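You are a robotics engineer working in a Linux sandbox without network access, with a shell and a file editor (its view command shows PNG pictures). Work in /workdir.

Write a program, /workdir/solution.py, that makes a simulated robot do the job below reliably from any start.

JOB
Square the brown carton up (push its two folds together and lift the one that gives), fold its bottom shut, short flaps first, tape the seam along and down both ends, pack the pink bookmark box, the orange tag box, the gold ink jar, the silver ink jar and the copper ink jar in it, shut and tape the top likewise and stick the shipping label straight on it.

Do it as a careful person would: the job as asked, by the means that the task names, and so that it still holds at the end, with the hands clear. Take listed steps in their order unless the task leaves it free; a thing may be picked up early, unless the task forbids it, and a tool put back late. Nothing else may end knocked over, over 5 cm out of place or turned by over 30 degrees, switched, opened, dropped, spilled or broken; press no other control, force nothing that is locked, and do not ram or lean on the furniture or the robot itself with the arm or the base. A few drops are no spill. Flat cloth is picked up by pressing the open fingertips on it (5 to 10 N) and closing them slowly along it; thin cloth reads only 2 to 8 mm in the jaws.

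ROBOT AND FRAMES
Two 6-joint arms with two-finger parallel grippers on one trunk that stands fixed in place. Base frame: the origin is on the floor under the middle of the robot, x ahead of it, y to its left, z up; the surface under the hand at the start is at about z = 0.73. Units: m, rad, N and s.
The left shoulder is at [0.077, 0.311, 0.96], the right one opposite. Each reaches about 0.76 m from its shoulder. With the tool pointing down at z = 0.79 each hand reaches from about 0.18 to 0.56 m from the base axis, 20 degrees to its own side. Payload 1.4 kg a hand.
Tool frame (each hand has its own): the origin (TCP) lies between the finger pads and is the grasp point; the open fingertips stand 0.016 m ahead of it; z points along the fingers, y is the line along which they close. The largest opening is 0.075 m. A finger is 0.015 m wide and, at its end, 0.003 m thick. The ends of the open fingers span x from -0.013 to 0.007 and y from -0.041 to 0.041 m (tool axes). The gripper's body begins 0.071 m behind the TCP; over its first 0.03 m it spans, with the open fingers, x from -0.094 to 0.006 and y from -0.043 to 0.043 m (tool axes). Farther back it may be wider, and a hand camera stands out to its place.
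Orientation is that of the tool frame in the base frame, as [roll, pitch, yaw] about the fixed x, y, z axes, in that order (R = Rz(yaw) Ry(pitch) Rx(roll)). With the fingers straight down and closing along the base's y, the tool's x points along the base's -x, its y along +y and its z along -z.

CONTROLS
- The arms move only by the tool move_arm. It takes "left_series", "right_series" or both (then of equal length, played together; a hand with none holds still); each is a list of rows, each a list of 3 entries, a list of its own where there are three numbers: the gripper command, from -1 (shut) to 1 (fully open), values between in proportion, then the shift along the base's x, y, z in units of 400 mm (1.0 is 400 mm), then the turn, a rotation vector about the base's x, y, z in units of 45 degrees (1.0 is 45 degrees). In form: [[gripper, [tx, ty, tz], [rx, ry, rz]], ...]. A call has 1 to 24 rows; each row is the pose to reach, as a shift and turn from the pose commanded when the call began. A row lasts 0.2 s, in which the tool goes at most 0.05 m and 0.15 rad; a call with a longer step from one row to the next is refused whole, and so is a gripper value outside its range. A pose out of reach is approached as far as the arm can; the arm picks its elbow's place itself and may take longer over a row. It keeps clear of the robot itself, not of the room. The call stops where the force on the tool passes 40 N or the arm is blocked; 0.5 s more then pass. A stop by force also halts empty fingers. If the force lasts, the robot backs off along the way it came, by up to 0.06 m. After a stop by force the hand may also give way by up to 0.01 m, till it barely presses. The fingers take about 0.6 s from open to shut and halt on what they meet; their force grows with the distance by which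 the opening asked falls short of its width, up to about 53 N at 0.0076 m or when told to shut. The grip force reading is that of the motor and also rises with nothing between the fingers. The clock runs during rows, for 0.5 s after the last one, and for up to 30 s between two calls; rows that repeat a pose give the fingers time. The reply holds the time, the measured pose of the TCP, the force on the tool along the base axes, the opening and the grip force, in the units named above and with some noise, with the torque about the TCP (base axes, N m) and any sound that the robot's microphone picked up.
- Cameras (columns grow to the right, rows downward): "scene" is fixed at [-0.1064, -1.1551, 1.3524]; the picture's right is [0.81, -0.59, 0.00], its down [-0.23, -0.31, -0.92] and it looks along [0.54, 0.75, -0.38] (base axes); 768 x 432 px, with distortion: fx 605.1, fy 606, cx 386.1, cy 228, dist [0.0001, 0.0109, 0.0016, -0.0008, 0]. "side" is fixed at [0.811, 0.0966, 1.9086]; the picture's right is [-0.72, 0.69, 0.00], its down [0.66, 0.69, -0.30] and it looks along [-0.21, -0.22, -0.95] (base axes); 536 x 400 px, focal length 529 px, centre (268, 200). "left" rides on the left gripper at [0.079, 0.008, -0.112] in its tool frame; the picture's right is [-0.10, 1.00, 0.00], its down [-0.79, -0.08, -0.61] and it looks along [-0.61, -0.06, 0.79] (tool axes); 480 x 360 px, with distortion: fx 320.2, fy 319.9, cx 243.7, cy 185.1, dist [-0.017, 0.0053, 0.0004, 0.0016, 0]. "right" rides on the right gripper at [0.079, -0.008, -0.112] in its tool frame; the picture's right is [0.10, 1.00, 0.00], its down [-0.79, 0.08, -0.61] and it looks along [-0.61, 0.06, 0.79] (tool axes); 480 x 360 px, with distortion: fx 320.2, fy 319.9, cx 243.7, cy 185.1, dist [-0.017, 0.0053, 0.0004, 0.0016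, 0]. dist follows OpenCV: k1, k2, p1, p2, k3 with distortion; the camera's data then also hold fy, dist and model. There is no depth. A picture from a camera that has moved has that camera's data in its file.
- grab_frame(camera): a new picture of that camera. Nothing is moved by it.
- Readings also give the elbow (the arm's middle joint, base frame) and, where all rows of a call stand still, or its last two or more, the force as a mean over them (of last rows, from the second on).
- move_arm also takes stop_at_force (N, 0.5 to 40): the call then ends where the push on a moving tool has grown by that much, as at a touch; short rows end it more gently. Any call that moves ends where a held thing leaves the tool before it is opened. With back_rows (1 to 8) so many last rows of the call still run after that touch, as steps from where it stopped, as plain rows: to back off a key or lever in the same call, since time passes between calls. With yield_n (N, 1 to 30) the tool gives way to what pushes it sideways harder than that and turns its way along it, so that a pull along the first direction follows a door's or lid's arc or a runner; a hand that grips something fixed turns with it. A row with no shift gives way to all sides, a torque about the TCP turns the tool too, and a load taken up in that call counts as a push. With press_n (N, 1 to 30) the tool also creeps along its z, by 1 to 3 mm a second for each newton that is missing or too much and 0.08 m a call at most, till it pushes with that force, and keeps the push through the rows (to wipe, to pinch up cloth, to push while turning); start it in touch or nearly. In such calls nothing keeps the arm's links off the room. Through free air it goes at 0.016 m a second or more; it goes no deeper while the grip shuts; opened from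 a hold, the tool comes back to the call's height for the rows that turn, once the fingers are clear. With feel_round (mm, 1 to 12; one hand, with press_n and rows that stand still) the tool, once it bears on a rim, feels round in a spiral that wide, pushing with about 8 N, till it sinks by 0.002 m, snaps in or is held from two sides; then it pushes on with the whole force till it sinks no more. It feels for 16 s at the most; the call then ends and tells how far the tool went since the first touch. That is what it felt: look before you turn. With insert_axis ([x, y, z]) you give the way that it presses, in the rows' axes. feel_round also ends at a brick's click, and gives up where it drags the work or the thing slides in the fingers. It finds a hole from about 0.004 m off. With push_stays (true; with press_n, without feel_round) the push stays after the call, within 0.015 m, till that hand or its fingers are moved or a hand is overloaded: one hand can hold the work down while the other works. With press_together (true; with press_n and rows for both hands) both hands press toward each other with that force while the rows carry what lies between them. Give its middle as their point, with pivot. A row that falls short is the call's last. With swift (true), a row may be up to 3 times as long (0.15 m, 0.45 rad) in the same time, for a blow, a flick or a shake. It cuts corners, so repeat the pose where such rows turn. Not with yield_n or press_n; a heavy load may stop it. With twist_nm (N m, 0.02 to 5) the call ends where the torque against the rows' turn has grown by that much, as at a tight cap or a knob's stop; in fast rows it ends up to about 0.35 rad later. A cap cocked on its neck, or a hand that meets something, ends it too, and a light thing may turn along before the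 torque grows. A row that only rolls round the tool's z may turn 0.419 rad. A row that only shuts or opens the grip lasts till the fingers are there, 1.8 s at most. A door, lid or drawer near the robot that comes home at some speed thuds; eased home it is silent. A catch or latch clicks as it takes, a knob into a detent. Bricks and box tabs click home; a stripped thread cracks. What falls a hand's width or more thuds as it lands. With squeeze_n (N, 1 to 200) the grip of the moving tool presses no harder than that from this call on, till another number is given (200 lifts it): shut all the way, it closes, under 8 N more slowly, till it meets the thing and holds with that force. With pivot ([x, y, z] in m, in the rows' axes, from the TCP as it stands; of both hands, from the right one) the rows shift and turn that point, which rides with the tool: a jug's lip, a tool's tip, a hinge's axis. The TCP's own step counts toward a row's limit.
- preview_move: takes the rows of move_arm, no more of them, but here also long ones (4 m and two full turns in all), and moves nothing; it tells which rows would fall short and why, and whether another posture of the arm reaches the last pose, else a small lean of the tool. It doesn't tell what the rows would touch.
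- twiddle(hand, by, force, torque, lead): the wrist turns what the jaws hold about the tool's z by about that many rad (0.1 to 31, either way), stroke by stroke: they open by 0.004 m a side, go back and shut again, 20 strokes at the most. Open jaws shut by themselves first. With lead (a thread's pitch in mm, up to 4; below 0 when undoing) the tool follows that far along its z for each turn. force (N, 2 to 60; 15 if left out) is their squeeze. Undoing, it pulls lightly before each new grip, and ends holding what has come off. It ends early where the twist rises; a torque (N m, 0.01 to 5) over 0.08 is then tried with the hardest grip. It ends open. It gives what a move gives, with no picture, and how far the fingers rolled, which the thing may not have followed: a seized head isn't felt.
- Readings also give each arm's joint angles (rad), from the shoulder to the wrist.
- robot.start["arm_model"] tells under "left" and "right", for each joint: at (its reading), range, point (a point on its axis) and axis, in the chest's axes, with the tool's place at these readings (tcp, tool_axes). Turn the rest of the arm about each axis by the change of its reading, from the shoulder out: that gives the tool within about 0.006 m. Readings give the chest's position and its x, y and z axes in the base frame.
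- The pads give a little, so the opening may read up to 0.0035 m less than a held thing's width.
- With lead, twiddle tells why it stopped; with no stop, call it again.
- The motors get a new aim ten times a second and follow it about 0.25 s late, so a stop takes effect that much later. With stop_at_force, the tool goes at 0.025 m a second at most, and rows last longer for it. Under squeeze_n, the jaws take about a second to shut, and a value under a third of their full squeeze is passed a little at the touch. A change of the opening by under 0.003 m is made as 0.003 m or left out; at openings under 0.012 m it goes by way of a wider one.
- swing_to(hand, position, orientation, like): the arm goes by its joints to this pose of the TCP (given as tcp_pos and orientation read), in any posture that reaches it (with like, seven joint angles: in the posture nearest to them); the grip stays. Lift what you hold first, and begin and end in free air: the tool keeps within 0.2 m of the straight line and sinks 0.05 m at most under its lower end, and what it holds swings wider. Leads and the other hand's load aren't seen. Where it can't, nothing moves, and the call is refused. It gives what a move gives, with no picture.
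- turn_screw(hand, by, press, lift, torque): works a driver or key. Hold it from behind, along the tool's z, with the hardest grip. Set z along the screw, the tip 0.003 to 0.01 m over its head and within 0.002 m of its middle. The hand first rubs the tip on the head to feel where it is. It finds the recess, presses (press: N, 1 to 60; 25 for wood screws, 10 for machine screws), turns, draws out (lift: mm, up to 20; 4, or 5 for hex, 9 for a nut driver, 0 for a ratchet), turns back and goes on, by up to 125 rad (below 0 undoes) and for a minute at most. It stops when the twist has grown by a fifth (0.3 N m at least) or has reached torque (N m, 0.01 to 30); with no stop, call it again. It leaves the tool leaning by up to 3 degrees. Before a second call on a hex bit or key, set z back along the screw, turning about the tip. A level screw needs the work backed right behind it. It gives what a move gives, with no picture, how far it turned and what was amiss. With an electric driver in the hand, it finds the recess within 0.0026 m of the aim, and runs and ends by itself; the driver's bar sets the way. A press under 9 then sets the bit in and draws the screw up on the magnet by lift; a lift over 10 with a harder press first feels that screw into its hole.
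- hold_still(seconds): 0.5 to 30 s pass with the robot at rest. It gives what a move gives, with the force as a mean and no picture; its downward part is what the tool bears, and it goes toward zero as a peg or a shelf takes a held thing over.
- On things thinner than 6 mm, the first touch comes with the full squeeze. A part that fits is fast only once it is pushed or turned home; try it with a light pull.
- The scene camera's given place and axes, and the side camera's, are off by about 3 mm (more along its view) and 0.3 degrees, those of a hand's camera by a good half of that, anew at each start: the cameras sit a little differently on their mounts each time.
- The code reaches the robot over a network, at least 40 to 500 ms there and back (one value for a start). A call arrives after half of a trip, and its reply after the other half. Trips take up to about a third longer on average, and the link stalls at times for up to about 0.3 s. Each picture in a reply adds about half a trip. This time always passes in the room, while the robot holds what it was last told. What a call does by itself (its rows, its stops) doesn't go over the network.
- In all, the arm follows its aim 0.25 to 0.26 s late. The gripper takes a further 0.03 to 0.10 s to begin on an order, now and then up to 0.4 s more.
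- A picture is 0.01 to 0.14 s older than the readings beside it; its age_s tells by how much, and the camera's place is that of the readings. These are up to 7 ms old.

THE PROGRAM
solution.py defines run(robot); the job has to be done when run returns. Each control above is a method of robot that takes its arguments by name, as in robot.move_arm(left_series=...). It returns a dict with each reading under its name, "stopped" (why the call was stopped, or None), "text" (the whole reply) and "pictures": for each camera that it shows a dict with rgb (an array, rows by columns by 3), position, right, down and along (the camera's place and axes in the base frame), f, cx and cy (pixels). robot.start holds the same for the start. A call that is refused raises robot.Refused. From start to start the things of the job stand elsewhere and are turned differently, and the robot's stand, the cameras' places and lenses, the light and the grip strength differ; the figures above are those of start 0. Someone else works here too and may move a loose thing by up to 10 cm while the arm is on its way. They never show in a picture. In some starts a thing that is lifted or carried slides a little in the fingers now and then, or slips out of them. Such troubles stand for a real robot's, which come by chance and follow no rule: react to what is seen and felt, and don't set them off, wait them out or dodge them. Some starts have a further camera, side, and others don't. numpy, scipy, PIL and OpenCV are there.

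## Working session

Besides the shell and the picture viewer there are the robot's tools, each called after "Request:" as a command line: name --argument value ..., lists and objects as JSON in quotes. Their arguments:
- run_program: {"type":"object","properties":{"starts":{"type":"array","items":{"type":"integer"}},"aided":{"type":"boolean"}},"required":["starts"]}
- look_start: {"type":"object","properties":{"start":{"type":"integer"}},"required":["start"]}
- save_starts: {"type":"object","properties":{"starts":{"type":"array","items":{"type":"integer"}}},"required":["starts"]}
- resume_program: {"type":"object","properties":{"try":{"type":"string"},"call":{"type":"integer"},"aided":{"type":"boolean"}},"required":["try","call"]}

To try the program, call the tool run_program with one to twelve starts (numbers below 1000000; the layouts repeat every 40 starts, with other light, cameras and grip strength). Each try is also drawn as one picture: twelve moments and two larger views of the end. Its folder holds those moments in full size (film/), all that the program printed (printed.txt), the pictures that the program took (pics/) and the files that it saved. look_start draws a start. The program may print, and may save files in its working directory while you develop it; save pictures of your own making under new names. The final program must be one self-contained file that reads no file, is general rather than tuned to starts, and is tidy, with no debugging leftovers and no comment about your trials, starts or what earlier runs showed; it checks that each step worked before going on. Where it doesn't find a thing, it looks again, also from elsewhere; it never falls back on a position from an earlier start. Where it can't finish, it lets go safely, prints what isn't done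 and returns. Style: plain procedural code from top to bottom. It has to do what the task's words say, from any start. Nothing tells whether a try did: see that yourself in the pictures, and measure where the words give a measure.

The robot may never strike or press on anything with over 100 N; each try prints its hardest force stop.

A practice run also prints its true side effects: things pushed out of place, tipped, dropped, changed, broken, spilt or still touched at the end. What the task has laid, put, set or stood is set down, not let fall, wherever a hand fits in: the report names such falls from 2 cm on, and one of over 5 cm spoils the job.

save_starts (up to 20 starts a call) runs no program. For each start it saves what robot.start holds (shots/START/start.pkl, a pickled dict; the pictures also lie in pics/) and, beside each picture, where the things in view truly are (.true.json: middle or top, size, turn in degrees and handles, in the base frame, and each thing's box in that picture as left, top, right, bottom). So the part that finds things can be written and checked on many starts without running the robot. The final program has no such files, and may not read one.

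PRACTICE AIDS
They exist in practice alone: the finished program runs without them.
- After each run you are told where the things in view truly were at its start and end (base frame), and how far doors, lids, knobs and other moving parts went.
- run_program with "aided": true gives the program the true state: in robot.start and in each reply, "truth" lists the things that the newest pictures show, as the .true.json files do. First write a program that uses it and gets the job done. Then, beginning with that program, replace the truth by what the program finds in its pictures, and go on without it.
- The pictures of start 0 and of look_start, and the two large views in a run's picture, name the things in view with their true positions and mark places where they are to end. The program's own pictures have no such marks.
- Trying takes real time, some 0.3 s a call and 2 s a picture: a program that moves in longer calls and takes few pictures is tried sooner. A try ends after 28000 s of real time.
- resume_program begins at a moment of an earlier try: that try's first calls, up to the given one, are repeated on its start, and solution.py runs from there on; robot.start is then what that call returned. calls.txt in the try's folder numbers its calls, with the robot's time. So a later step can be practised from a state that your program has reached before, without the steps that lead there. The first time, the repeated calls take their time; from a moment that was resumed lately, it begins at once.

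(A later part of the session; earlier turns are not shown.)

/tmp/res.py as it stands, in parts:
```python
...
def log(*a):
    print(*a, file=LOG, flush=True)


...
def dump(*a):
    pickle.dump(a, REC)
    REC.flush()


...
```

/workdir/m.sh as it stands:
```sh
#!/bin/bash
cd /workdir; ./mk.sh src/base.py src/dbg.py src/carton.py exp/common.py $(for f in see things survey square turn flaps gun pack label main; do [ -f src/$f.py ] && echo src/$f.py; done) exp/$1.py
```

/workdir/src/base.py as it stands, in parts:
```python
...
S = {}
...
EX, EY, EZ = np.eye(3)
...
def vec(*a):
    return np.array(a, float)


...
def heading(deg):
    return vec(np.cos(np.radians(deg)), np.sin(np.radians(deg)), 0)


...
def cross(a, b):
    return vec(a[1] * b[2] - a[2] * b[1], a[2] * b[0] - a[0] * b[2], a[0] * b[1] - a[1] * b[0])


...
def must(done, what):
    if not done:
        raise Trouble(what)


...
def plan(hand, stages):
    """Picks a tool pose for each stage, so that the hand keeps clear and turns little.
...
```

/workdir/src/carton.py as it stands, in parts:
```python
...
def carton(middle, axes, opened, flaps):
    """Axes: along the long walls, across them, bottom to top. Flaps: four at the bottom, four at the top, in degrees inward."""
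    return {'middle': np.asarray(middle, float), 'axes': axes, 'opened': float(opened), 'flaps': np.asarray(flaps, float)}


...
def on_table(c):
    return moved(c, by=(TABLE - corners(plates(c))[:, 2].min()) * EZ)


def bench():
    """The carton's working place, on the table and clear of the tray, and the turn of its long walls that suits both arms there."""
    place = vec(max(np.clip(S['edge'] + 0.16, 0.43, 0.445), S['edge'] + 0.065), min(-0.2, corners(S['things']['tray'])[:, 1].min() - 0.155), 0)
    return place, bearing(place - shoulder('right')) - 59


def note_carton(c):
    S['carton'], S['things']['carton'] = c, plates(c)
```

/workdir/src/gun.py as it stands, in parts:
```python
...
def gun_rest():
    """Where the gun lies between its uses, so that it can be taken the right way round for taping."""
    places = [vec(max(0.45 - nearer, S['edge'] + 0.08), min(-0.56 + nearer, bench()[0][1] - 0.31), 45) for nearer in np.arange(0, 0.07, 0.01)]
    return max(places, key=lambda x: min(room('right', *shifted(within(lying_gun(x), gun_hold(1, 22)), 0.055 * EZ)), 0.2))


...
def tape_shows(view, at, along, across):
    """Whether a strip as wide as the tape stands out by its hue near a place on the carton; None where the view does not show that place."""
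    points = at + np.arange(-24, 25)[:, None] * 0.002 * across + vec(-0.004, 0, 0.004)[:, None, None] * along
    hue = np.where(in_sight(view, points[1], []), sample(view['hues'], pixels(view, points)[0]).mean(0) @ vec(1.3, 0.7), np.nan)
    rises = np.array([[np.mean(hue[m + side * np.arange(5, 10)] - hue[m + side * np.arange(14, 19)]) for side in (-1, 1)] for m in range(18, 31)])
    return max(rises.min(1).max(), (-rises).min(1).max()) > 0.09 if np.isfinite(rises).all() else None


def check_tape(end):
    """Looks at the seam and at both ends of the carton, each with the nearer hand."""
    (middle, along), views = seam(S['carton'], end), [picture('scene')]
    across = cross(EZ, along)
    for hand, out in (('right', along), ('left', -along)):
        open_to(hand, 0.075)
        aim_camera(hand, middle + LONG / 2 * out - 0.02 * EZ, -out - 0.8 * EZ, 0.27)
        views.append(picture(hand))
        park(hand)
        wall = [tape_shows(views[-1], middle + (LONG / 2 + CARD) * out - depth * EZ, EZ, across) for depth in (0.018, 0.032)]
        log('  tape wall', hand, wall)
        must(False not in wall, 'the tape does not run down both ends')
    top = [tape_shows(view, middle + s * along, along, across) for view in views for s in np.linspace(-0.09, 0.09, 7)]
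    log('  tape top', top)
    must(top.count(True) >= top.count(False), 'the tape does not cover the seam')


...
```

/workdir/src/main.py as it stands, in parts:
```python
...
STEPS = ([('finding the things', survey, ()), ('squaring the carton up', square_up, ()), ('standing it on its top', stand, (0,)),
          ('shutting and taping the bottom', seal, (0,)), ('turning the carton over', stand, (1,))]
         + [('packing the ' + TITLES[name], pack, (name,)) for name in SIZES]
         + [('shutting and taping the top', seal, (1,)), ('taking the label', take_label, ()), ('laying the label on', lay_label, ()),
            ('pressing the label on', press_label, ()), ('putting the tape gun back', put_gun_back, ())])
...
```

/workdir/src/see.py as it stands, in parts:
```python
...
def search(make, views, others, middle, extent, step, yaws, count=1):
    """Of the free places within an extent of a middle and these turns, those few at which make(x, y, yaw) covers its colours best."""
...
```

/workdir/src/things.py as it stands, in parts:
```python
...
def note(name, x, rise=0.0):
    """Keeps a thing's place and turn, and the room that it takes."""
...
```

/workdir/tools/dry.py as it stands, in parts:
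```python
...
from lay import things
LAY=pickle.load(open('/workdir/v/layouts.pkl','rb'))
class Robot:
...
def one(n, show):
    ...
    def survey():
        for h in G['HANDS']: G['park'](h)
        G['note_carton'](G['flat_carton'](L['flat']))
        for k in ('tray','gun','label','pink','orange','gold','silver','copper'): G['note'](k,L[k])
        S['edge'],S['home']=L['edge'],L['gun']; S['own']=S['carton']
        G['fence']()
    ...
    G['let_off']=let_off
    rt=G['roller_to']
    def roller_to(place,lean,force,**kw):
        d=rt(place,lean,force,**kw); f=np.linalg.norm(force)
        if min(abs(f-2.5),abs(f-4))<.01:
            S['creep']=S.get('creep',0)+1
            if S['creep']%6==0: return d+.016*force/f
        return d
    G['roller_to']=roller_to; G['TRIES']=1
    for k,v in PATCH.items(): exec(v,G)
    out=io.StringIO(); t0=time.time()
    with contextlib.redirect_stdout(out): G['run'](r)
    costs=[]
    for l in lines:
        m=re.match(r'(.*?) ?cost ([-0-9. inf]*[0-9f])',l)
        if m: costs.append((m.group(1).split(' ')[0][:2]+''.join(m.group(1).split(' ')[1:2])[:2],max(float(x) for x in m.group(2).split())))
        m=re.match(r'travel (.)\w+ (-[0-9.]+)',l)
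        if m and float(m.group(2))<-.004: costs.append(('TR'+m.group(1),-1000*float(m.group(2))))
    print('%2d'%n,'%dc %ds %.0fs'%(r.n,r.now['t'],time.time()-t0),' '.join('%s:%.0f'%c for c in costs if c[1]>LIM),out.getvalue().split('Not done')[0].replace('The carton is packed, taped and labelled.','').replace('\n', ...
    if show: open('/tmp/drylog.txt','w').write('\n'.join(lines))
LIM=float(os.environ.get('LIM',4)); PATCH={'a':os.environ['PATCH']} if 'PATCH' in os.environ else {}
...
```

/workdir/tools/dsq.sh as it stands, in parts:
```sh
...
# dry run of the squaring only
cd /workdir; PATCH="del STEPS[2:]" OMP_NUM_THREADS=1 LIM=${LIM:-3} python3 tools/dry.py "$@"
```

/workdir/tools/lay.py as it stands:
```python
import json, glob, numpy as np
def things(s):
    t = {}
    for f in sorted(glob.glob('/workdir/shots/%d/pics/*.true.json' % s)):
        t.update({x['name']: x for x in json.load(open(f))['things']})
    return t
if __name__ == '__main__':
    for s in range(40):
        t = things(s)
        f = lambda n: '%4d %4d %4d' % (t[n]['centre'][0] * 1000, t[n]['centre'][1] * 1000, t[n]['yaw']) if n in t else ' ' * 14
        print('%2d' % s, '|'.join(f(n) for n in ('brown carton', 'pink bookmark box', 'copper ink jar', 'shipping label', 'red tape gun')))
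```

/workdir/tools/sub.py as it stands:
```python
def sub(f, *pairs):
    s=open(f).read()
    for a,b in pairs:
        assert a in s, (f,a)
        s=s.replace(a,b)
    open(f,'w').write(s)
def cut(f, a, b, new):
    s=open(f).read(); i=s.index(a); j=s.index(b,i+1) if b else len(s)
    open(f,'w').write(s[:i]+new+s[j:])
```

```bash
cd /workdir && cat > /tmp/a.py <<'E'
import glob,re
for d in sorted(glob.glob('runs/11[03]_start*')+glob.glob('runs/109_start*')):
    last=None; out=[]
    for l in open(d+'/log.txt'):
        m=re.search(r'see #.*found \S+ \[ *(\S+) +(\S+) +(\S+)\] yaw (\S+)',l)
        if m: last=(float(m.group(1)),float(m.group(2)),(float(m.group(4))+44+90)%180-90)
        if l.startswith('MARK turning') or l.startswith('MARK standing'): out.append('M%.0f,%.0f,%+.0f'%last)
        m=re.match(r'tuck (\d) cost (\S+)',l)
        if m and len(out)<12: out.append('t%s(%+.0f):%.0f'%(m.group(1),last[2],float(m.group(2))))
    print(d[5:],' '.join(out))
E
python3 /tmp/a.py
```

```text
109_start269 M425,-274,-11 t3(-12):4 t1(-12):5 t0(-12):0 t2(-10):0
109_start270 M442,-205,-1 t3(-1):8 t1(-3):2 t0(-2):0 t2(+3):0 t0(-2):4 t0(-2):7 t0(+0):44 t0(-3):12 t0(-3):7
109_start271 M449,-205,-1 t3(-1):6 t1(+2):43 t0(+2):0 t2(+8):9 M454,-202,+0 t5(+2):10 t7(+0):2 t4(+0):0 t6(+2):0
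109_start272 M429,-217,-4 t3(-5):2 t1(-3):2 t0(-2):0 t2(-2):0 M427,-219,-2 t5(-1):5 t7(-3):1 t4(-4):1 t6(-4):0
109_start273 M427,-204,+0 t3(-1):5 t1(+1):2 t0(+2):1 t2(+6):3
109_start274 M431,-255,-8 t3(-8):6 t1(-5):25 t1(-9):5 t0(-8):0 t2(-5):0 M427,-262,-8 t5(-7):13 t7(-8):1 t4(-9):1 t6(-9):0
109_start275 M445,-205,-1 t3(-2):6 t1(-3):40 t0(-2):0 t2(-1):0 M447,-203,+0 t5(+0):12 t7(-1):1 t4(-1):0 t6(+1):0
109_start276 M442,-200,-1 t3(-1):3 t1(-1):2 t0(-1):0 t2(+5):4 t0(-2):12 t0(+2):12 t0(-1):5 t2(+1):0 M445,-203,+0 t5(-2):2 t7(-3):1
109_start277 M443,-203,-1 t3(-1):6 t1(-1):2 t0(+0):0 t2(-1):0 M446,-197,-1 t5(+0):6 t7(-2):0 t4(-2):0 t6(-2):0
109_start278 M445,-197,+0 t3(+0):6 t1(+3):2 t0(+3):0 t2(+3):0 M446,-200,+0 t5(-2):4
109_start279 M438,-198,-1 t3(-1):3 t1(-4):2 t0(-4):0 t2(-4):0 M444,-201,-1 t5(+0):5 t7(-1):2 t4(-2):0 t6(-1):0
109_start283 M428,-198,-1 t3(-2):5 t1(-2):1 t0(+0):1 t2(+5):0 M434,-200,+0 t5(+5):24 t7(+4):0 t4(+3):1 t6(+3):0
110_start288 M442,-199,-1 t3(+0):9 t1(-1):1 t0(+1):0 t2(+5):0 M444,-199,-1 t5(+0):8 t7(-2):1 t4(-2):0 t6(+0):0
110_start290 M428,-206,+0 t3(+0):15 t1(+1):7 t0(+1):0 t2(+5):4 M433,-197,+0 t5(+1):14 t7(-2):2 t4(-4):0 t6(-4):0
110_start297 M425,-260,-7 t3(-8):5 t1(-8):3 t0(-7):0 t1(-10):500 t1(-10):0 t1(-13):1 t1(-9):6 t1(-10):4
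110_start298 M428,-214,-2 t3(-3):3 t1(-2):2 t0(-1):0 t2(+3):118 M430,-213,-1 t5(-1):3 t7(-3):2 t4(-3):0 t6(-4):0
110_start303 M427,-211,-2 t3(-3):4 t1(-4):4 t0(-3):1 t2(+2):1 M433,-210,-1 t5(+2):16 t7(-4):3 t4(-4):1 t6(-4):0
110_start306 M434,-202,+0 t3(+0):6 t1(+1):2 t0(+2):0 t2(+4):0 M431,-201,+1 t5(+3):16 t7(+4):1 t4(+5):1 t6(+6):2
110_start309 M426,-281,-12 t3(-12):3 t1(-12):2 t0(-12):0 t2(-12):0 M428,-280,-12 t5(-10):5 t7(-13):1 t4(-13):1 t6(-13):0
110_start310 M444,-208,+0 t3(-1):5 t1(+0):2 t0(+1):0 t2(+5):1 M444,-201,+0 t5(+1):6 t7(+1):1 t4(+1):0 t6(+2):0
110_start313 M428,-205,-1 t3(-1):9 t1(+0):2 t0(+2):1 t2(+1):0 M428,-202,+0 t5(+1):10 t7(-3):2 t4(-5):0 t6(-5):0
110_start314 M429,-252,-8 t3(-8):6 t1(-7):4 t0(-5):0 t2(-2):7 M430,-246,-7 t5(-3):22 t7(-4):2 t4(-5):1 t6(-5):0
110_start316 M443,-201,-1 t3(-1):6 t1(-2):4 t0(-3):0 t2(+4):3 M445,-197,-1 t5(+1):15 t7(-1):2 t4(-1):0 t6(+1):0
110_start318 M450,-196,-1 t3(-1):8 t1(-2):1 t0(-1):0 t2(-1):0 M449,-202,+0 t5(+0):6 t7(-1):1 t4(-1):0 t6(-1):0
113_start320 M443,-204,-1 t3(-1):6 t1(-2):2 t0(-2):0 t2(+3):10 M450,-195,+0 t5(+1):9 t7(-1):2 t4(-3):0 t6(-1):0
113_start321 M446,-202,-1 t3(-1):6 t1(+2):2 t0(+3):0 t2(+2):0 M446,-197,+0 t5(+3):24 t7(+3):1 t4(+3):1 t6(+4):0
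113_start322 M443,-205,-1 t3(-1):5 t1(+0):5 t0(+1):0 t2(+2):0
113_start324 M428,-202,+0 t3(-1):6 t1(+1):4 t0(+2):0 t2(+2):0 M431,-201,+0 t5(+6):24 t7(-1):11 t4(-3):26 t4(+3):2 t6(+3):46 t6(-4):3
113_start325 M441,-205,-1 t3(-1):11 t1(-2):3 t0(-1):0 t2(-1):0 M443,-203,-1 t5(+5):19
113_start326 M425,-208,+0 t3(+0):3 t1(+1):2 t0(+1):0 t2(+4):6
113_start327 M433,-201,-1 t3(-1):4 t1(-2):2 t0(-2):0 t2(-2):0 M429,-203,-1 t5(+0):6 t7(-3):2 t4(-4):1 t6(-4):0
113_start329 M441,-202,-2 t3(-2):2 t1(-2):2 t0(-1):0 t2(+4):1
113_start331 M432,-213,-3 t3(-4):4 t1(-3):4 t0(-4):0 t2(+2):2 M431,-220,-3 t5(-3):5 t7(-6):1 t4(-7):0 t6(-7):0
113_start332 M443,-205,+0 t3(-1):6 t1(-1):2 t0(+0):0 t2(+0):0 M446,-199,+0 t5(+5):29 t7(+1):10 t4(+1):1 t6(+3):0
113_start333 
113_start334 M440,-201,+0 t3(+0):6 t1(+0):11 t0(+1):0 t2(-1):0 M445,-201,+0 t5(+0):6 t7(-1):1 t4(-2):0 t6(-1):0
```

```bash
cd /workdir && cat > /tmp/a.py <<'E'
import glob,re,pickle,numpy as np
F={}
for d in sorted(glob.glob('runs/*_start*')):
    m=re.match(r'runs/(\d+)_start(\d+)',d)
    if int(m.group(1))<85: continue
    try: fl=[l for l in open(d+'/log.txt') if l.strip().startswith('fault')]
    except Exception: continue
    if len(fl)>=2:
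        v=[np.array([float(x) for x in re.search(r'\[(.*)\]',l).group(1).split()]) for l in fl[:2]]
        k=np.r_[np.radians(np.ones(6)),[.001]*3,np.radians(np.ones(2))]
        F[int(m.group(2))%40]={'right':v[0]*k,'left':v[1]*k}
pickle.dump(F,open('v/faults.pkl','wb')); print(len(F))
np.set_printoptions(precision=1,suppress=True,linewidth=200)
a=np.degrees(np.array([[F[n][h][:6] for h in ('right','left')] for n in sorted(F)]))
print(a.std(0),a.min(0),a.max(0))
L=pickle.load(open('v/layouts.pkl','rb')); print(sorted(L))
E
python3 /tmp/a.py; cat src/label.py; sed -n 95,230p src/square.py
```

```text
40
[[0.5 0.4 0.6 3.  1.3 2.8]
 [0.5 0.4 0.4 2.1 1.4 2.9]] [[-1.  -0.9 -0.9 -8.5 -2.3 -5.9]
 [-1.  -1.1 -0.3 -3.7 -3.2 -8.3]] [[1.  0.8 2.6 5.7 2.6 6.6]
 [1.1 0.9 1.3 4.7 3.  8.3]]
[0, 1, 2, 3, 4, 5, 6, 7, 8, 9, 10, 11, 12, 13, 14, 15, 16, 17, 18, 19, 20, 21, 22, 23, 24, 25, 26, 27, 28, 29, 30, 31, 32, 33, 34, 35, 36, 37, 38, 39]


# ---------------------------------------------------------------- the label

LABEL, BITE = vec(0.1, 0.076, 0), 0.015


def label_hold(place, axes, hold, tilt, by=(0, 0, 0)):
    """The tool's pose on the near end of a label that lies at a place."""
    return tip_at(place + axes @ (vec(BITE - LABEL[0] / 2, 0, 0) + by), axes @ rot(EY, tilt) @ hold)


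def label_berth():
    middle, along = seam(S['carton'], 1)
    across = cross(EZ, along)
    return middle + 0.028 * across, np.stack([along, across, EZ], 1)


def label_in(view, place, axes):
    """The share of the label's rim that a view shows near a place, and its place and axes. It holds more blue than anything round it."""
    best = -1, None
    blue = cv2.morphologyEx(np.log(np.maximum(view['look'] @ vec(1, -1 / 9, -1 / 3), 1)), cv2.MORPH_CLOSE, np.ones((7, 7)))
    grid, rims = np.moveaxis(np.mgrid[-130:131, -130:131, 0:1][..., 0], 0, 2) * 0.001, np.zeros((2, 101, 77))
    rims[0, 0], rims[0, -1], rims[1, :, 0], rims[1, :, -1] = 1, -1, 1, -1
    for turn in np.arange(-30, 31):
        A = axes @ rot(EZ, turn)
        uv = pixels(view, place + grid @ A.T)[0]
        rises = np.tanh(np.array(np.gradient(sample(blue, uv))) / 0.03) * sample(view['free'], uv)
        share = sum(cv2.filter2D(rise, -1, rim, borderType=cv2.BORDER_CONSTANT) for rise, rim in zip(rises, rims)) / np.abs(rims).sum()
        best = max(best, (share.max(), (place + A @ grid.reshape(-1, 3)[share.argmax()], A)), key=lambda fit: fit[0])
    return best


def label_held():
    """The label is too thin for the fingers' opening to tell, but they squeeze it harder than they do each other."""
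    return width('left') < 0.002 and S['last']['left_finger_force'] > S['empty'] + 5


def take_label():
    """The left hand draws the label off its feeder, with a hold in which it can also lay it on the carton."""
    park('right')
    seek('label', [look_down(S['at']['label'], hand='left')])
    fed, berth = placed(S['at']['label'], TABLE + 0.075), label_berth()
    holds = [rot(EZ, yaw) @ frame(EX, side * EY) for yaw in range(-40, 41, 10) for side in (-1, 1)]
    ways = [(abs(hold[1, 2]), [label_hold(*fed, hold, 12, by) + (hold,) for by in ((-0.05, 0, 0), (-0.004, 0, 0), (-0.06, 0, 0.015), (-0.11, 0, 0.07))]
             + [label_hold(*berth, hold, tilt, (0, 0, up)) + (hold,) for tilt, up in ((12, 0.06), (25, 0.008))]) for hold in holds]
    way, cost = easiest('left', ways, obstacles('label') + S['things']['label'][:1], 0.01)
    hold = S['bite'] = way[0][2]
    log('label', 'cost %.1f' % cost, hold[:, 2], hold[:, 0])
    open_to('left', 0.02)
    travel('left', way[0][:2])
    grip('left', 0, rows=4, squeeze_n=200)
    S['empty'] = S['last']['left_finger_force']
    open_to('left', 0.042)
    for by in (-0.03, 0, 0), (0, 0, 0):
        go('left', label_hold(*fed, hold, 12, by), step=0.01)
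        settle('left')
    grip('left', 0, rows=4)
    must(label_held(), 'the fingers missed the label')
    go('left', *[label_hold(*fed, hold, 12, by) for by in ((-0.02, 0, 0.004), (-0.06, 0, 0.015))], step=0.006)
    go('left', label_hold(*fed, hold, 12, (-0.11, 0, 0.07)), step=0.012)
    must(label_held(), 'the label slipped from the fingers')


def lay_label():
    """The left hand lays the label on the carton, and lets go of it once the right one holds it down."""
    must(label_held(), 'the label is not in the fingers')
    S['held']['left'] = np.array([[x, 0, z, 0.02] for x in (-0.02, 0.02) for z in (0.04, 0.085)])
    view_carton(hand='right')
    berth, hold = label_berth(), S['bite']
    travel('left', label_hold(*berth, hold, 12, (0, 0, 0.08)))
    settle('left')
    hanging = berth[0] + 0.06 * EZ, berth[1] @ rot(EY, 18)
    open_to('right', 0.075)
    aim_camera('right', hanging[0], -EZ, 0.3)
    share, (_, axes) = label_in(picture('right'), *hanging)
    askew = bearing(axes[:, 0] @ hanging[1])
    log('  hanging', 'share %.2f askew %.0f' % (share, askew))
    if share > 0.55:
        hold = rot(EZ, -askew) @ hold
    mark('over')
    for tilt, by in ((12, (0.004, 0, 0.045)), (12, (0.003, 0, 0.025)), (18, (0.001, 0, 0.012)), (25, (0, 0, 0.004))):
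        go('left', label_hold(*berth, hold, tilt, by), step=0.006)
    let_off('left')
    settle('left', tries=1)
    bear('right', [berth[0] + 0.02 * berth[1][:, 0]], 6, [S['want']['left']])
    open_to('left', 0.012)
    go('left', label_hold(*berth, hold, 25, (0, 0, 0.009)), rest=3)
    go('left', label_hold(*berth, hold, 25, (-0.05, 0, 0.01)), step=0.005)
    go('left', label_hold(*berth, hold, 25, (-0.07, 0, 0.04)))
    park('left')
    lift_off('right')


def find_label():
    """The place and axes of the label on the carton."""
    open_to('right', 0.075)
    for distance, toward in (0.3, -EZ), (0.36, heading(60) - 2 * EZ):
        aim_camera('right', label_berth()[0], toward, distance)
        share, found = label_in(picture('right'), *label_berth())
        log('  label', 'share %.2f' % share, error('label', vec(*found[0][:2], bearing(found[1][:, 0]))))
        if share > 0.5:
            return found
    raise Trouble('the label is not on the carton')


def press_label():
    """Presses the label on all over with the right fingertips, from its middle outward."""
    place, axes = find_label()
    spots = [place + axes @ (0.38 * LABEL * vec(a, b, 0)) for a, b in ((0, 0), (-1, 0), (-1, 1), (0, 1), (1, 1), (1, 0), (1, -1), (0, -1), (-1, -1))]
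    spots = [at for at in spots if gaps(at - 0.003 * EZ, plates(S['carton'])) < 0.003]
    S['grip']['right'] = -1
    cost = np.max([pose_costs('right', *touching(at + rise * EZ, tool_axes(), -EZ), obstacles('carton'), None, 0, plates(S['carton']))
                   for at in spots for rise in (0, 0.02)], 0) + 3 * (1 + tool_axes()[:, 2, 2]) ** 2
    R = tool_axes()[cost.argmin()]
    log('rub', 'cost %.1f' % cost.min())
    travel('right', touching(place + 0.03 * EZ, R, -EZ))
    for at in spots:
        above = touching(at + 0.018 * EZ, R, -EZ)
        go('right', above, shifted(above, -0.015 * EZ), touching(at, R, -EZ) + (-6 * EZ,), step=0.012, rest=2)
        go('right', above + (0 * EZ,), step=0.012, rest=0)
    lift_off('right')
    view_carton(hand='right')
    askew = wrap(bearing(find_label()[1][:, 0]) - bearing(S['carton']['axes'][:, 0]), 180)
    if abs(askew) > 10:
        print('Not done: the label is stuck on %.0f degrees askew.' % abs(askew))

def lifter_pose(foot, u, opened, lean, tilt, twist=0):
    """The flat of the right fingers leaning over the fold that gives."""
    a = np.radians(opened)
    fold = foot - LONG * u + WIDE * (np.sin(a) * EZ - np.cos(a) * u) - min(opened / 15, 1) * (0.002 * EZ + 0.003 * u)
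    return tip_at(fold + 0.001 * EZ, rot(cross(u, EZ), -lean) @ frame(-EZ, rot(EZ, twist) @ u) @ rot(EX, tilt), FACE)


def diagonal_push(u, opened, force, down):
    a = np.radians(opened)
    slope = min(np.tan(0.6 * a), WIDE * np.sin(a) / (LONG + WIDE * np.cos(a))) if opened < 90 else 0.7
    return -force * u - down * EZ, force * (u - slope * EZ)


def fold_foot(c):
    return folds(c)[1] * vec(1, 1, 0) + TABLE * EZ + 0.001 * c['axes'][:, 0]


def squaring_ways(c):
    """How hard it is for the soft arms to push the carton's folds together where it lies, and the best leans of the two hands for it."""
    foot, u, boxes = fold_foot(c), c['axes'][:, 0], obstacles('carton')[1:]

    def strained(hand, at, force):
        return (max(lead(hand, at, force * (c['opened'] < 30)) - 0.11, 0) / 0.01) ** 2

    stop, cost = easiest('left', [(abs(twist) / 30 + strained('left', stop_pose(foot, u, twist, 0), -22 * u - 10 * EZ),
                                   [(*stop_pose(foot + 0.012 * u, u, twist, h), twist) for h in (0, 0.04)]) for twist in range(-20, 51, 10)], boxes, 0)
    lifter, cost2 = easiest('right', [(abs(tilt) / 40 + twist / 20 + strained('right', lifter_pose(foot, u, 10, 12, tilt, twist), 25 * u),
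                                       [(*lifter_pose(foot, u, a, 14, tilt, twist), tilt, twist) for a in (c['opened'], 75)]) for tilt in range(-30, 31, 10) for twist in (0, 15, 30)], boxes, 0)
    return cost + cost2 + near_tray(foot + 0.02 * u), stop[0][2], lifter[0][2:]


def squaring_place():
    """The place and turn at which the flat carton is squared most easily, with its cost."""
    c, side = S['carton'], corners(S['things']['tray'])[:, 1].min()
    outline = np.array([[a, 0, b] for a in np.linspace(-1, 1, 9) for b in np.linspace(-1, 1, 5)]) * vec((LONG + WIDE) / 2, 0, TALL / 2 + FLAP)
    places = []
    for x in [vec(ahead, side - aside, yaw) for ahead in max(S['edge'] + 0.065, 0.36) + np.arange(0, 0.05, 0.02) for aside in (0.21, 0.24, 0.27) for yaw in range(60, 86, 5)]:
        s = slid(c, x)
        clear = gaps(s['middle'] + outline @ s['axes'].T, obstacles('carton')[1:]).min()
        if clear > 0.008:
            places.append((squaring_ways(s)[0] + (max(0.025 - clear, 0) / 0.01) ** 2 + near_tray(fold_foot(s) + 0.03 * s['axes'][:, 0]), x))
    return min(places, key=lambda place: place[0]) if places else (np.inf, None)


def bring_to_square():
    """Slides the flat carton to where it is squared more easily, as long as that gains something."""
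    (least, x), before = squaring_place(), np.inf
    for _ in range(5):
        cost = squaring_ways(S['carton'])[0]
        log('squaring here %.1f there %.1f' % (cost, least), x)
        if cost < max(least + 1.5, 4) or before - 1 < cost < 15:
            return
        slide(x, [(abs(offset) * 15, (LONG + WIDE) / 2 * EX, offset * EZ) for offset in (0, -0.03, 0.03)] + [(3, (TALL / 2 + FLAP) * EZ, 0)], TABLE, 3.5)
        view_carton()
        before = cost


def lift_fold(twist, spin):
    """The left fingers stop one fold; the right ones push the other toward it and lift it to 75 degrees. Gives the place of the stop.
    The force that it takes depends on just where the stop meets the fold, so each attempt leans it differently."""
    c, slant = S['carton'], (28, 23, 35)[S['attempt'] % 3]
    u, first = c['axes'][:, 0], c['opened'] if c['opened'] > 8 else 0
    foot, ahead = fold_foot(c) + 0.012 * u, 0 * u

    def lifter(opened, lean, by):
        return shifted(lifter_pose(foot, u, opened, lean, *spin), by)

    S['grip'] = {hand: -1 for hand in HANDS}
    travel('left', stop_pose(foot + 0.006 * u, u, twist, 0.04))
    travel('right', lifter(first, 12, 0.04 * EZ - 0.032 * u))
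    must(see_carton() < 0.008, 'the carton was moved')
    move(left=[stop_pose(foot + 0.002 * u, u, twist, 0.008, slant)], right=[lifter(first, 12, 0.009 * EZ - 0.026 * u)], step=0.015)
    settle(*HANDS, tries=2)
    move(left=[stop_pose(foot, u, twist, -0.002, slant) + (-3 * EZ,)], right=[lifter(first, 12, 0.001 * EZ - 0.026 * u)], step=0.003)
    push(left=-8 * EZ)
    go('right', lifter(first, 12, 0.001 * EZ), step=0.003)
    if not first:
        push(left=-4 * u - 8 * EZ, right=7 * u)
        must(lag('right') < 0.022, 'the right hand has missed the fold')
        ahead = u * ((tip('right') - within(goal('right'), (FACE, np.eye(3)))[0]) @ u)
        go('right', lifter(0, 12, ahead + 0.02 * EZ), step=0.005)
        log('hard', slant)
        for force in (14, 18, 21, 24, 26, 27, 27):
            must(push(left=(4 - force) * u - 10 * EZ, right=force * u) and lag('right') < 0.03, 'the hands cannot push the folds together')
    flat = span()
    for opened, force in ((15, 24), (20, 20), (25, 17), (30, 14), (40, 10), (50, 7), (60, 5), (75, 4)):
        left, right = diagonal_push(u, opened, force, 3 + force / 4)
        if opened > first:
            must(move(left=[stop_pose(foot, u, twist, -0.002) + (0.85 * left,)], right=[lifter(opened, 14, ahead) + (right,)], step=0.01, rest=0), 'the carton does not give')
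        if opened == 40 and not first and span() > flat:
            go('right', lifter(20, 14, ahead) + (8 * u,), lifter(0, 12, ahead + 0.004 * EZ), step=0.01)
            push(left=-4 * EZ, right=0 * u)
            raise Trouble('the fold does not give')
    note_carton(moved(reopened(c, 75), by=0.012 * u))
    must(see_carton() < 0.06 and S['carton']['opened'] > 55, 'the fold did not lift')
    return foot


def overbend(foot, u, twist, spin):
    """Leads the half open carton to where the arms can press it well past square, so that it stays square when it springs back."""
    u2 = heading(120)
    feet = [bench()[0] + vec(0, -aside, TABLE) + LONG / 2 * u2 for aside in (0.04, 0.052, 0.064, 0.076)]
    foot2 = easiest('left', [(k / 2, [(*stop_pose(at + 0.005 * u2, u2, 0, 0.014, 62), at)]) for k, at in enumerate(feet)], obstacles('carton')[1:], 0)[0][0][2]
    late = easiest('right', [(abs(t) / 80, [(*lifter_pose(foot2, u2, a, lean, t), t) for a, lean in ((75, 5), (100, 14), (135, 25))]) for t in range(-50, 51, 10)],
                   obstacles('carton')[1:], 0)[0][0][2]

    def lean_on(t, opened, force, off=0):
        at, way = foot + (foot2 - foot) * t, heading(bearing(u) + t * wrap(bearing(u2) - bearing(u)))
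        left, right = diagonal_push(way, opened, force, 0)
        lifter = lifter_pose(at, way, opened, np.interp(opened, [80, 100, 135], [14 - 9 * t, 14, 25]), spin[0] + (late - spin[0]) * t, spin[1] * (1 - t))
        stop = stop_pose(at, way, twist * (1 - t), np.interp(opened, [75, 90], [0.012, 0.02]), np.interp(opened, [75, 90], [28, 62]))
        move(left=[stop + (left,)], right=[shifted(lifter, off * EZ) + (right,)], step=0.01, rest=0)

    for t, opened in ((0, 75), (0.1, 75), (0.4, 75), (0.7, 75), (1, 75), (1, 90), (1, 105), (1, 120), (1, 135)):
        lean_on(t, opened, 4)
    stay(*HANDS, rows=10)
    for opened, off in ((120, 0), (105, 0.002), (95, 0.008), (90, 0.018)):
        lean_on(1, opened, 0, off)
    move(left=[stop_pose(foot2 + ahead * u2, u2, 0, height, lean) for ahead, height, lean in ((0.008, 0.035, 55), (0.03, 0.07, 45))], right=[shifted(goal('right'), 0.01 * EZ - 0.04 * u2)])
    c = reopened(S['carton'], 86)
    note_carton(moved(c, rot(EZ, bearing(u2) - bearing(c['axes'][:, 0])), fold_foot(c), foot2 - fold_foot(c)))


def square_up():
    view_carton()
    if S['carton']['opened'] < 8:
        bring_to_square()
    if S['carton']['opened'] < 76:
        u, (cost, twist, spin) = S['carton']['axes'][:, 0], squaring_ways(S['carton'])
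        log('square', twist, spin, 'cost %.1f' % cost)
        S['point']['right'] = FACE
        overbend(lift_fold(twist, spin), u, twist, spin)
        S['point']['right'] = TIP
        view_carton()
    must(S['carton']['opened'] >= 76, 'the carton does not stay square')
```

```bash
cd /workdir && python3 - <<'E'
exec(open('tools/sub.py').read())
sub('tools/dry.py',
("LAY=pickle.load(open('/workdir/v/layouts.pkl','rb'))","LAY=pickle.load(open('/workdir/v/layouts.pkl','rb')); FA=pickle.load(open('/workdir/v/faults.pkl','rb'))"),
("        for h in G['HANDS']: G['park'](h)\n","        S['fault']=FA[n]\n        for h in G['HANDS']: G['park'](h)\n"),
("    G['roller_to']=roller_to; G['TRIES']=1\n","""    G['roller_to']=roller_to; G['TRIES']=1; G['label_held']=lambda: True
    pl=G['play']; tight={}
    def play(plan,**o):
        f=sys._getframe(1); names=[]
        while f: names.append(f.f_code.co_name); f=f.f_back
        names=[x for x in names if x not in ('move','go','stay','settle','grip','push','press','roller_to','roll_face','round_edge','<genexpr>','<listcomp>','lift_off','withdraw')]
        if names[0]!='travel':
            for h,path in plan.items():
                q=np.array([q for q,_ in path]); sl=G['slack'](q); key=names[0][:6]+str(int(bool(S['packed'])))+h[0]
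                if sl.min()<tight.get(key,(9,))[0]:
                    qq=q[sl.argmin()]; tight[key]=(sl.min(),np.minimum(np.minimum(qq-G['LOW'],G['HIGH']-qq),[9,9,qq[2]-.45,9,9,9]).argmin()+1)
        return pl(plan,**o)
    G['play']=play
    if 'DYAW' in os.environ:
        be=G['bench']; G['bench']=lambda: (be()[0]+np.array([float(os.environ.get('DX',0)),0,0]),be()[1]+float(os.environ['DYAW']))
"""),
("' '.join('%s:%.0f'%c for c in costs if c[1]>LIM),","' '.join('%s:%.0f'%c for c in costs if c[1]>LIM),'|',' '.join('%s:q%d %.2f'%(k,v[1],v[0]) for k,v in tight.items() if v[0]<float(os.environ.get('SL',.085))),"),
)
sub('src/gun.py',
("""    top = [tape_shows(view, middle + s * along, along, across) for view in views for s in np.linspace(-0.09, 0.09, 7)]
    log('  tape top', top)
    must(top.count(True) >= top.count(False), 'the tape does not cover the seam')""",
"""    top = [[tape_shows(view, middle + s * along, along, across) for view in views] for s in np.linspace(-0.09, 0.09, 7)]
    log('  tape top', top)
    must(sum(False in spot[:2] and True not in spot for spot in top) < 3, 'the tape does not cover the seam')"""))
E
./m.sh full; (OMP_NUM_THREADS=1 LIM=6 python3 tools/dry.py 4 5 9 12 > /tmp/d1 2>&1 &  OMP_NUM_THREADS=1 DYAW=-5 LIM=6 python3 tools/dry.py 4 5 9 12 > /tmp/d2 2>&1; wait); cat /tmp/d1; echo; cat /tmp/d2
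```

```text
 4 591c 1218s 24s clri:7 paor:11 |   
 5 597c 1235s 24s tu3:7 clri:8 paor:14 tu5:7 |   
 9 590c 1217s 24s clri:7 |   
12 598c 1244s 24s clri:9 paor:9 |   

 4 591c 1213s 24s clri:7 rerp:7 paor:17 |   
 5 600c 1241s 24s ro:13 clri:8 rerp:7 paor:17 |   
 9 589c 1222s 23s clri:7 paor:7 |   
12 602c 1261s 24s clri:8 paor:16 |   
```

```bash
cd /workdir && cat > /tmp/patch1.py <<'E'
import os
def setup(end):
    place,yaw=bench(); u=heading(yaw+float(os.environ['OFF'])); z=EZ*(1 if end else -1)
    note_carton(on_table(carton(place+vec(float(os.environ.get('OX',0)),float(os.environ.get('OY',0)),0),np.stack([u,cross(z,u),z],1),90,np.r_[[90.*end]*4,[0.]*4])))
    note('gun',gun_rest())
    if end: S['packed'].append('pink')
stand=lambda *a: None
STEPS[1:]=[('',setup,(0,)),STEPS[3],('',setup,(1,))]+STEPS[10:14]
E
run() { for o in $1; do echo OFF $o; PATCH="$(cat /tmp/patch1.py)" OFF=$o OMP_NUM_THREADS=1 LIM=5 SL=0.15 python3 tools/dry.py 4 5 9 13 29 1; done; }; (run "-12 -8 -4" > /tmp/d1 2>&1 & run "0 4 8" > /tmp/d2 2>&1; wait); cat /tmp/d1 /tmp/d2 | cut -c1-220
```

```text
OFF -12
 4 322c 593s 13s bele:6 bele:6 TRl:11 | tuck0r:q4 0.15  
 5 324c 608s 12s TRl:6 |   
 9 322c 597s 14s bele:10 TRl:7 bele:9 TRl:15 | tuck0r:q4 0.13  
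13 325c 606s 14s bele:8 TRl:14 bele:9 TRl:15 |   
29 133c 219s 6s bele:27 TRl:36 TRr:12 |  While shutting and taping the bottom: the left arm finds no free way. 
 1 322c 599s 14s bele:8 TRl:7 bele:8 TRl:11 |   
OFF -8
 4 320c 586s 10s  |   
 5 322c 595s 9s  |   
 9 321c 587s 11s  |   
13 322c 595s 10s  | tuck0r:q4 0.13  
29 319c 591s 12s bele:15 TRl:14 bele:14 TRl:14 | tape1l:q3 0.12 bear1l:q3 0.11 lay_la1l:q6 0.10  
 1 320c 591s 10s  |   
OFF -4
 4 319c 585s 11s  |   
 5 321c 598s 10s  |   
 9 321c 591s 11s  |   
13 319c 584s 11s tu1:35 |   
29 318c 586s 10s bele:7 bele:7 la:6 |   
 1 319c 583s 11s  |   
OFF 0
 4 318c 585s 10s tu3:5 tu7:5 | tuck0r:q4 0.15  
 5 322c 600s 10s tu3:7 tu7:7 |   
 9 319c 586s 11s  |   
13 320c 588s 10s tu3:6 tu1:38 tu7:5 | tuck0r:q4 0.11  
29 319c 589s 10s la:8 |   
 1 318c 582s 10s tu3:5 tu7:5 |   
OFF 4
 4 317c 587s 11s tu3:15 tu7:15 |   
 5 320c 595s 10s tu3:26 tu1:39 tu7:27 |   
 9 318c 590s 11s tu3:6 tu7:6 |   
13 320c 591s 11s tu3:10 tu1:47 tu7:11 | tape0r:q3 0.04  
29 319c 588s 10s tu3:5 tu1:34 tu7:5 |   
 1 320c 587s 11s tu3:24 tu7:24 |   
OFF 8
 4 317c 591s 12s tu3:28 tu7:28 | tape0r:q3 0.15  
 5 86c 146s 2s tu3:34 tu1:31 |  While shutting and taping the bottom: a pose is out of the right arm's reach. 
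 9 101c 175s 2s tu3:14 tu2:6 | tuck0r:q4 0.15 tape0r:q3 -0.07 While shutting and taping the bottom: a pose is out of the right arm's reach. 
13 85c 146s 2s tu3:28 tu1:44 tu0:6 tu2:6 |  While shutting and taping the bottom: a pose is out of the right arm's reach. 
29 318c 590s 10s tu3:15 tu1:36 tu7:14 | tuck0r:q4 0.14 tape0r:q3 0.03  
 1 319c 586s 11s tu3:38 tu7:38 |   
```

```bash
cd /workdir && cat > /tmp/a.py <<'E'
import glob,re
for d in sorted(glob.glob('runs/11[03]_start*')):
    last=None; out=[]; prev=None; pend=None; cost=''
    for l in open(d+'/log.txt'):
        m=re.search(r"see #.*'le'\] found \S+ \[ *(\S+) +(\S+) +(\S+)\] yaw (\S+)",l)
        if m:
            last=(float(m.group(1)),float(m.group(2)),float(m.group(4)))
            if pend: out.append('%s%s:%+.0f,%+.0f,%+.0f'%(pend[0],cost,*[a-b for a,b in zip(last,pend[1])])); pend=None
        m=re.match(r'pack (\w+) cost \S+ (\S+)',l)
        if m: cost='(%.0f)'%float(m.group(2))
        m=re.match(r'MARK packing the (\w)',l)
        if m: pend=(m.group(1),last)
    if out: print(d[5:],' '.join(out))
E
python3 /tmp/a.py
```

```text
110_start288 p(4):-1,-3,+1 o(5):+1,+1,+0 g(0):+0,+1,+0 s(2):+0,+0,+0 c(0):+0,+0,+0
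110_start290 p(4):-1,-1,+0 o(17):-1,-1,+1 g(0):+0,+0,+0 s(2):+0,+0,+0 c(0):+0,+0,+0
110_start298 p(4):+1,+0,-1 o(12):+8,-13,+7 g(0):+0,-1,+0 s(2):+0,+0,+0 c(0):-1,+0,+0
110_start303 p(4):-1,+0,+0 o(9):+8,-9,+3 g(0):+0,+0,+0 s(2):-1,+0,+0 c(0):+0,+0,+0
110_start306 p(4):+0,-1,+0 o(5):+2,+0,+2 g(0):+0,+0,+0 s(2):+0,+0,+0 c(0):+0,+0,+0
110_start309 p(4):+0,+0,+0 o(12):+1,-21,+7 g(0):-2,-2,+0 s(2):+0,+0,+0 c(0):+1,+1,+0
110_start310 p(4):+0,+0,+0 o(6):+3,+2,+1 g(0):+0,+0,+0 s(2):-1,+0,+0 c(0):+1,+0,+0
110_start313 p(4):+2,+0,+0 o(6):+1,+0,+1 g(0):+0,+0,+0 s(2):+0,-1,+0 c(0):+0,+0,+0
110_start314 p(4):+0,+1,+0 o(15):+7,-13,+4 g(0):+0,+0,+0 s(2):+0,+0,+0 c(0):+0,+0,+0
110_start316 p(16):-4,+6,+0 o(18):-10,+2,+0 g(0):+0,+1,+0 s(13):+0,-1,+0 c(0):+0,+0,+0
110_start318 p(6):-3,-2,+0 o(11):+5,-13,+6 g(0):+0,+1,+0 s(2):+0,+0,+1 c(0):+0,+0,+0
113_start320 p(6):-1,+0,+0 o(17):+8,-4,+1 g(0):+0,+0,+0 s(2):+0,+0,+0 c(0):+0,+0,+0
113_start321 p(4):-2,-3,+2 o(5):+1,+1,+0 g(0):+0,+0,+0 s(2):+0,-1,+0 c(0):+0,+0,+0
113_start324 p(4):-1,+0,+0 o(12):+9,-10,+6 g(0):+0,+0,+0 s(2):+0,-1,+0 c(0):+0,+1,+0
113_start325 p(6):+0,+0,+0 o(8):+6,-13,+6 g(0):+0,+0,+0 s(2):+0,+0,+0 c(0):+0,+1,+0
113_start327 p(6):+0,+0,+0 o(14):+0,-1,+1 g(0):+0,+0,+0 s(2):+0,+0,+0 c(0):+0,+0,+0
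113_start331 p(4):-1,-1,+0 o(13):+7,-3,+0 g(0):+0,+0,+0 s(2):+0,+0,+0 c(0):+0,+0,+0
113_start332 p(4):+1,+1,+0 o(10):+7,-9,+5 g(0):+0,+0,+0 s(2):+0,+0,+1 c(0):+0,+0,-1
113_start334 p(4):+0,+1,-1 o(17):-3,-3,+1 g(0):+0,+0,+0 s(2):+0,+1,+0 c(0):+0,+0,+0
```

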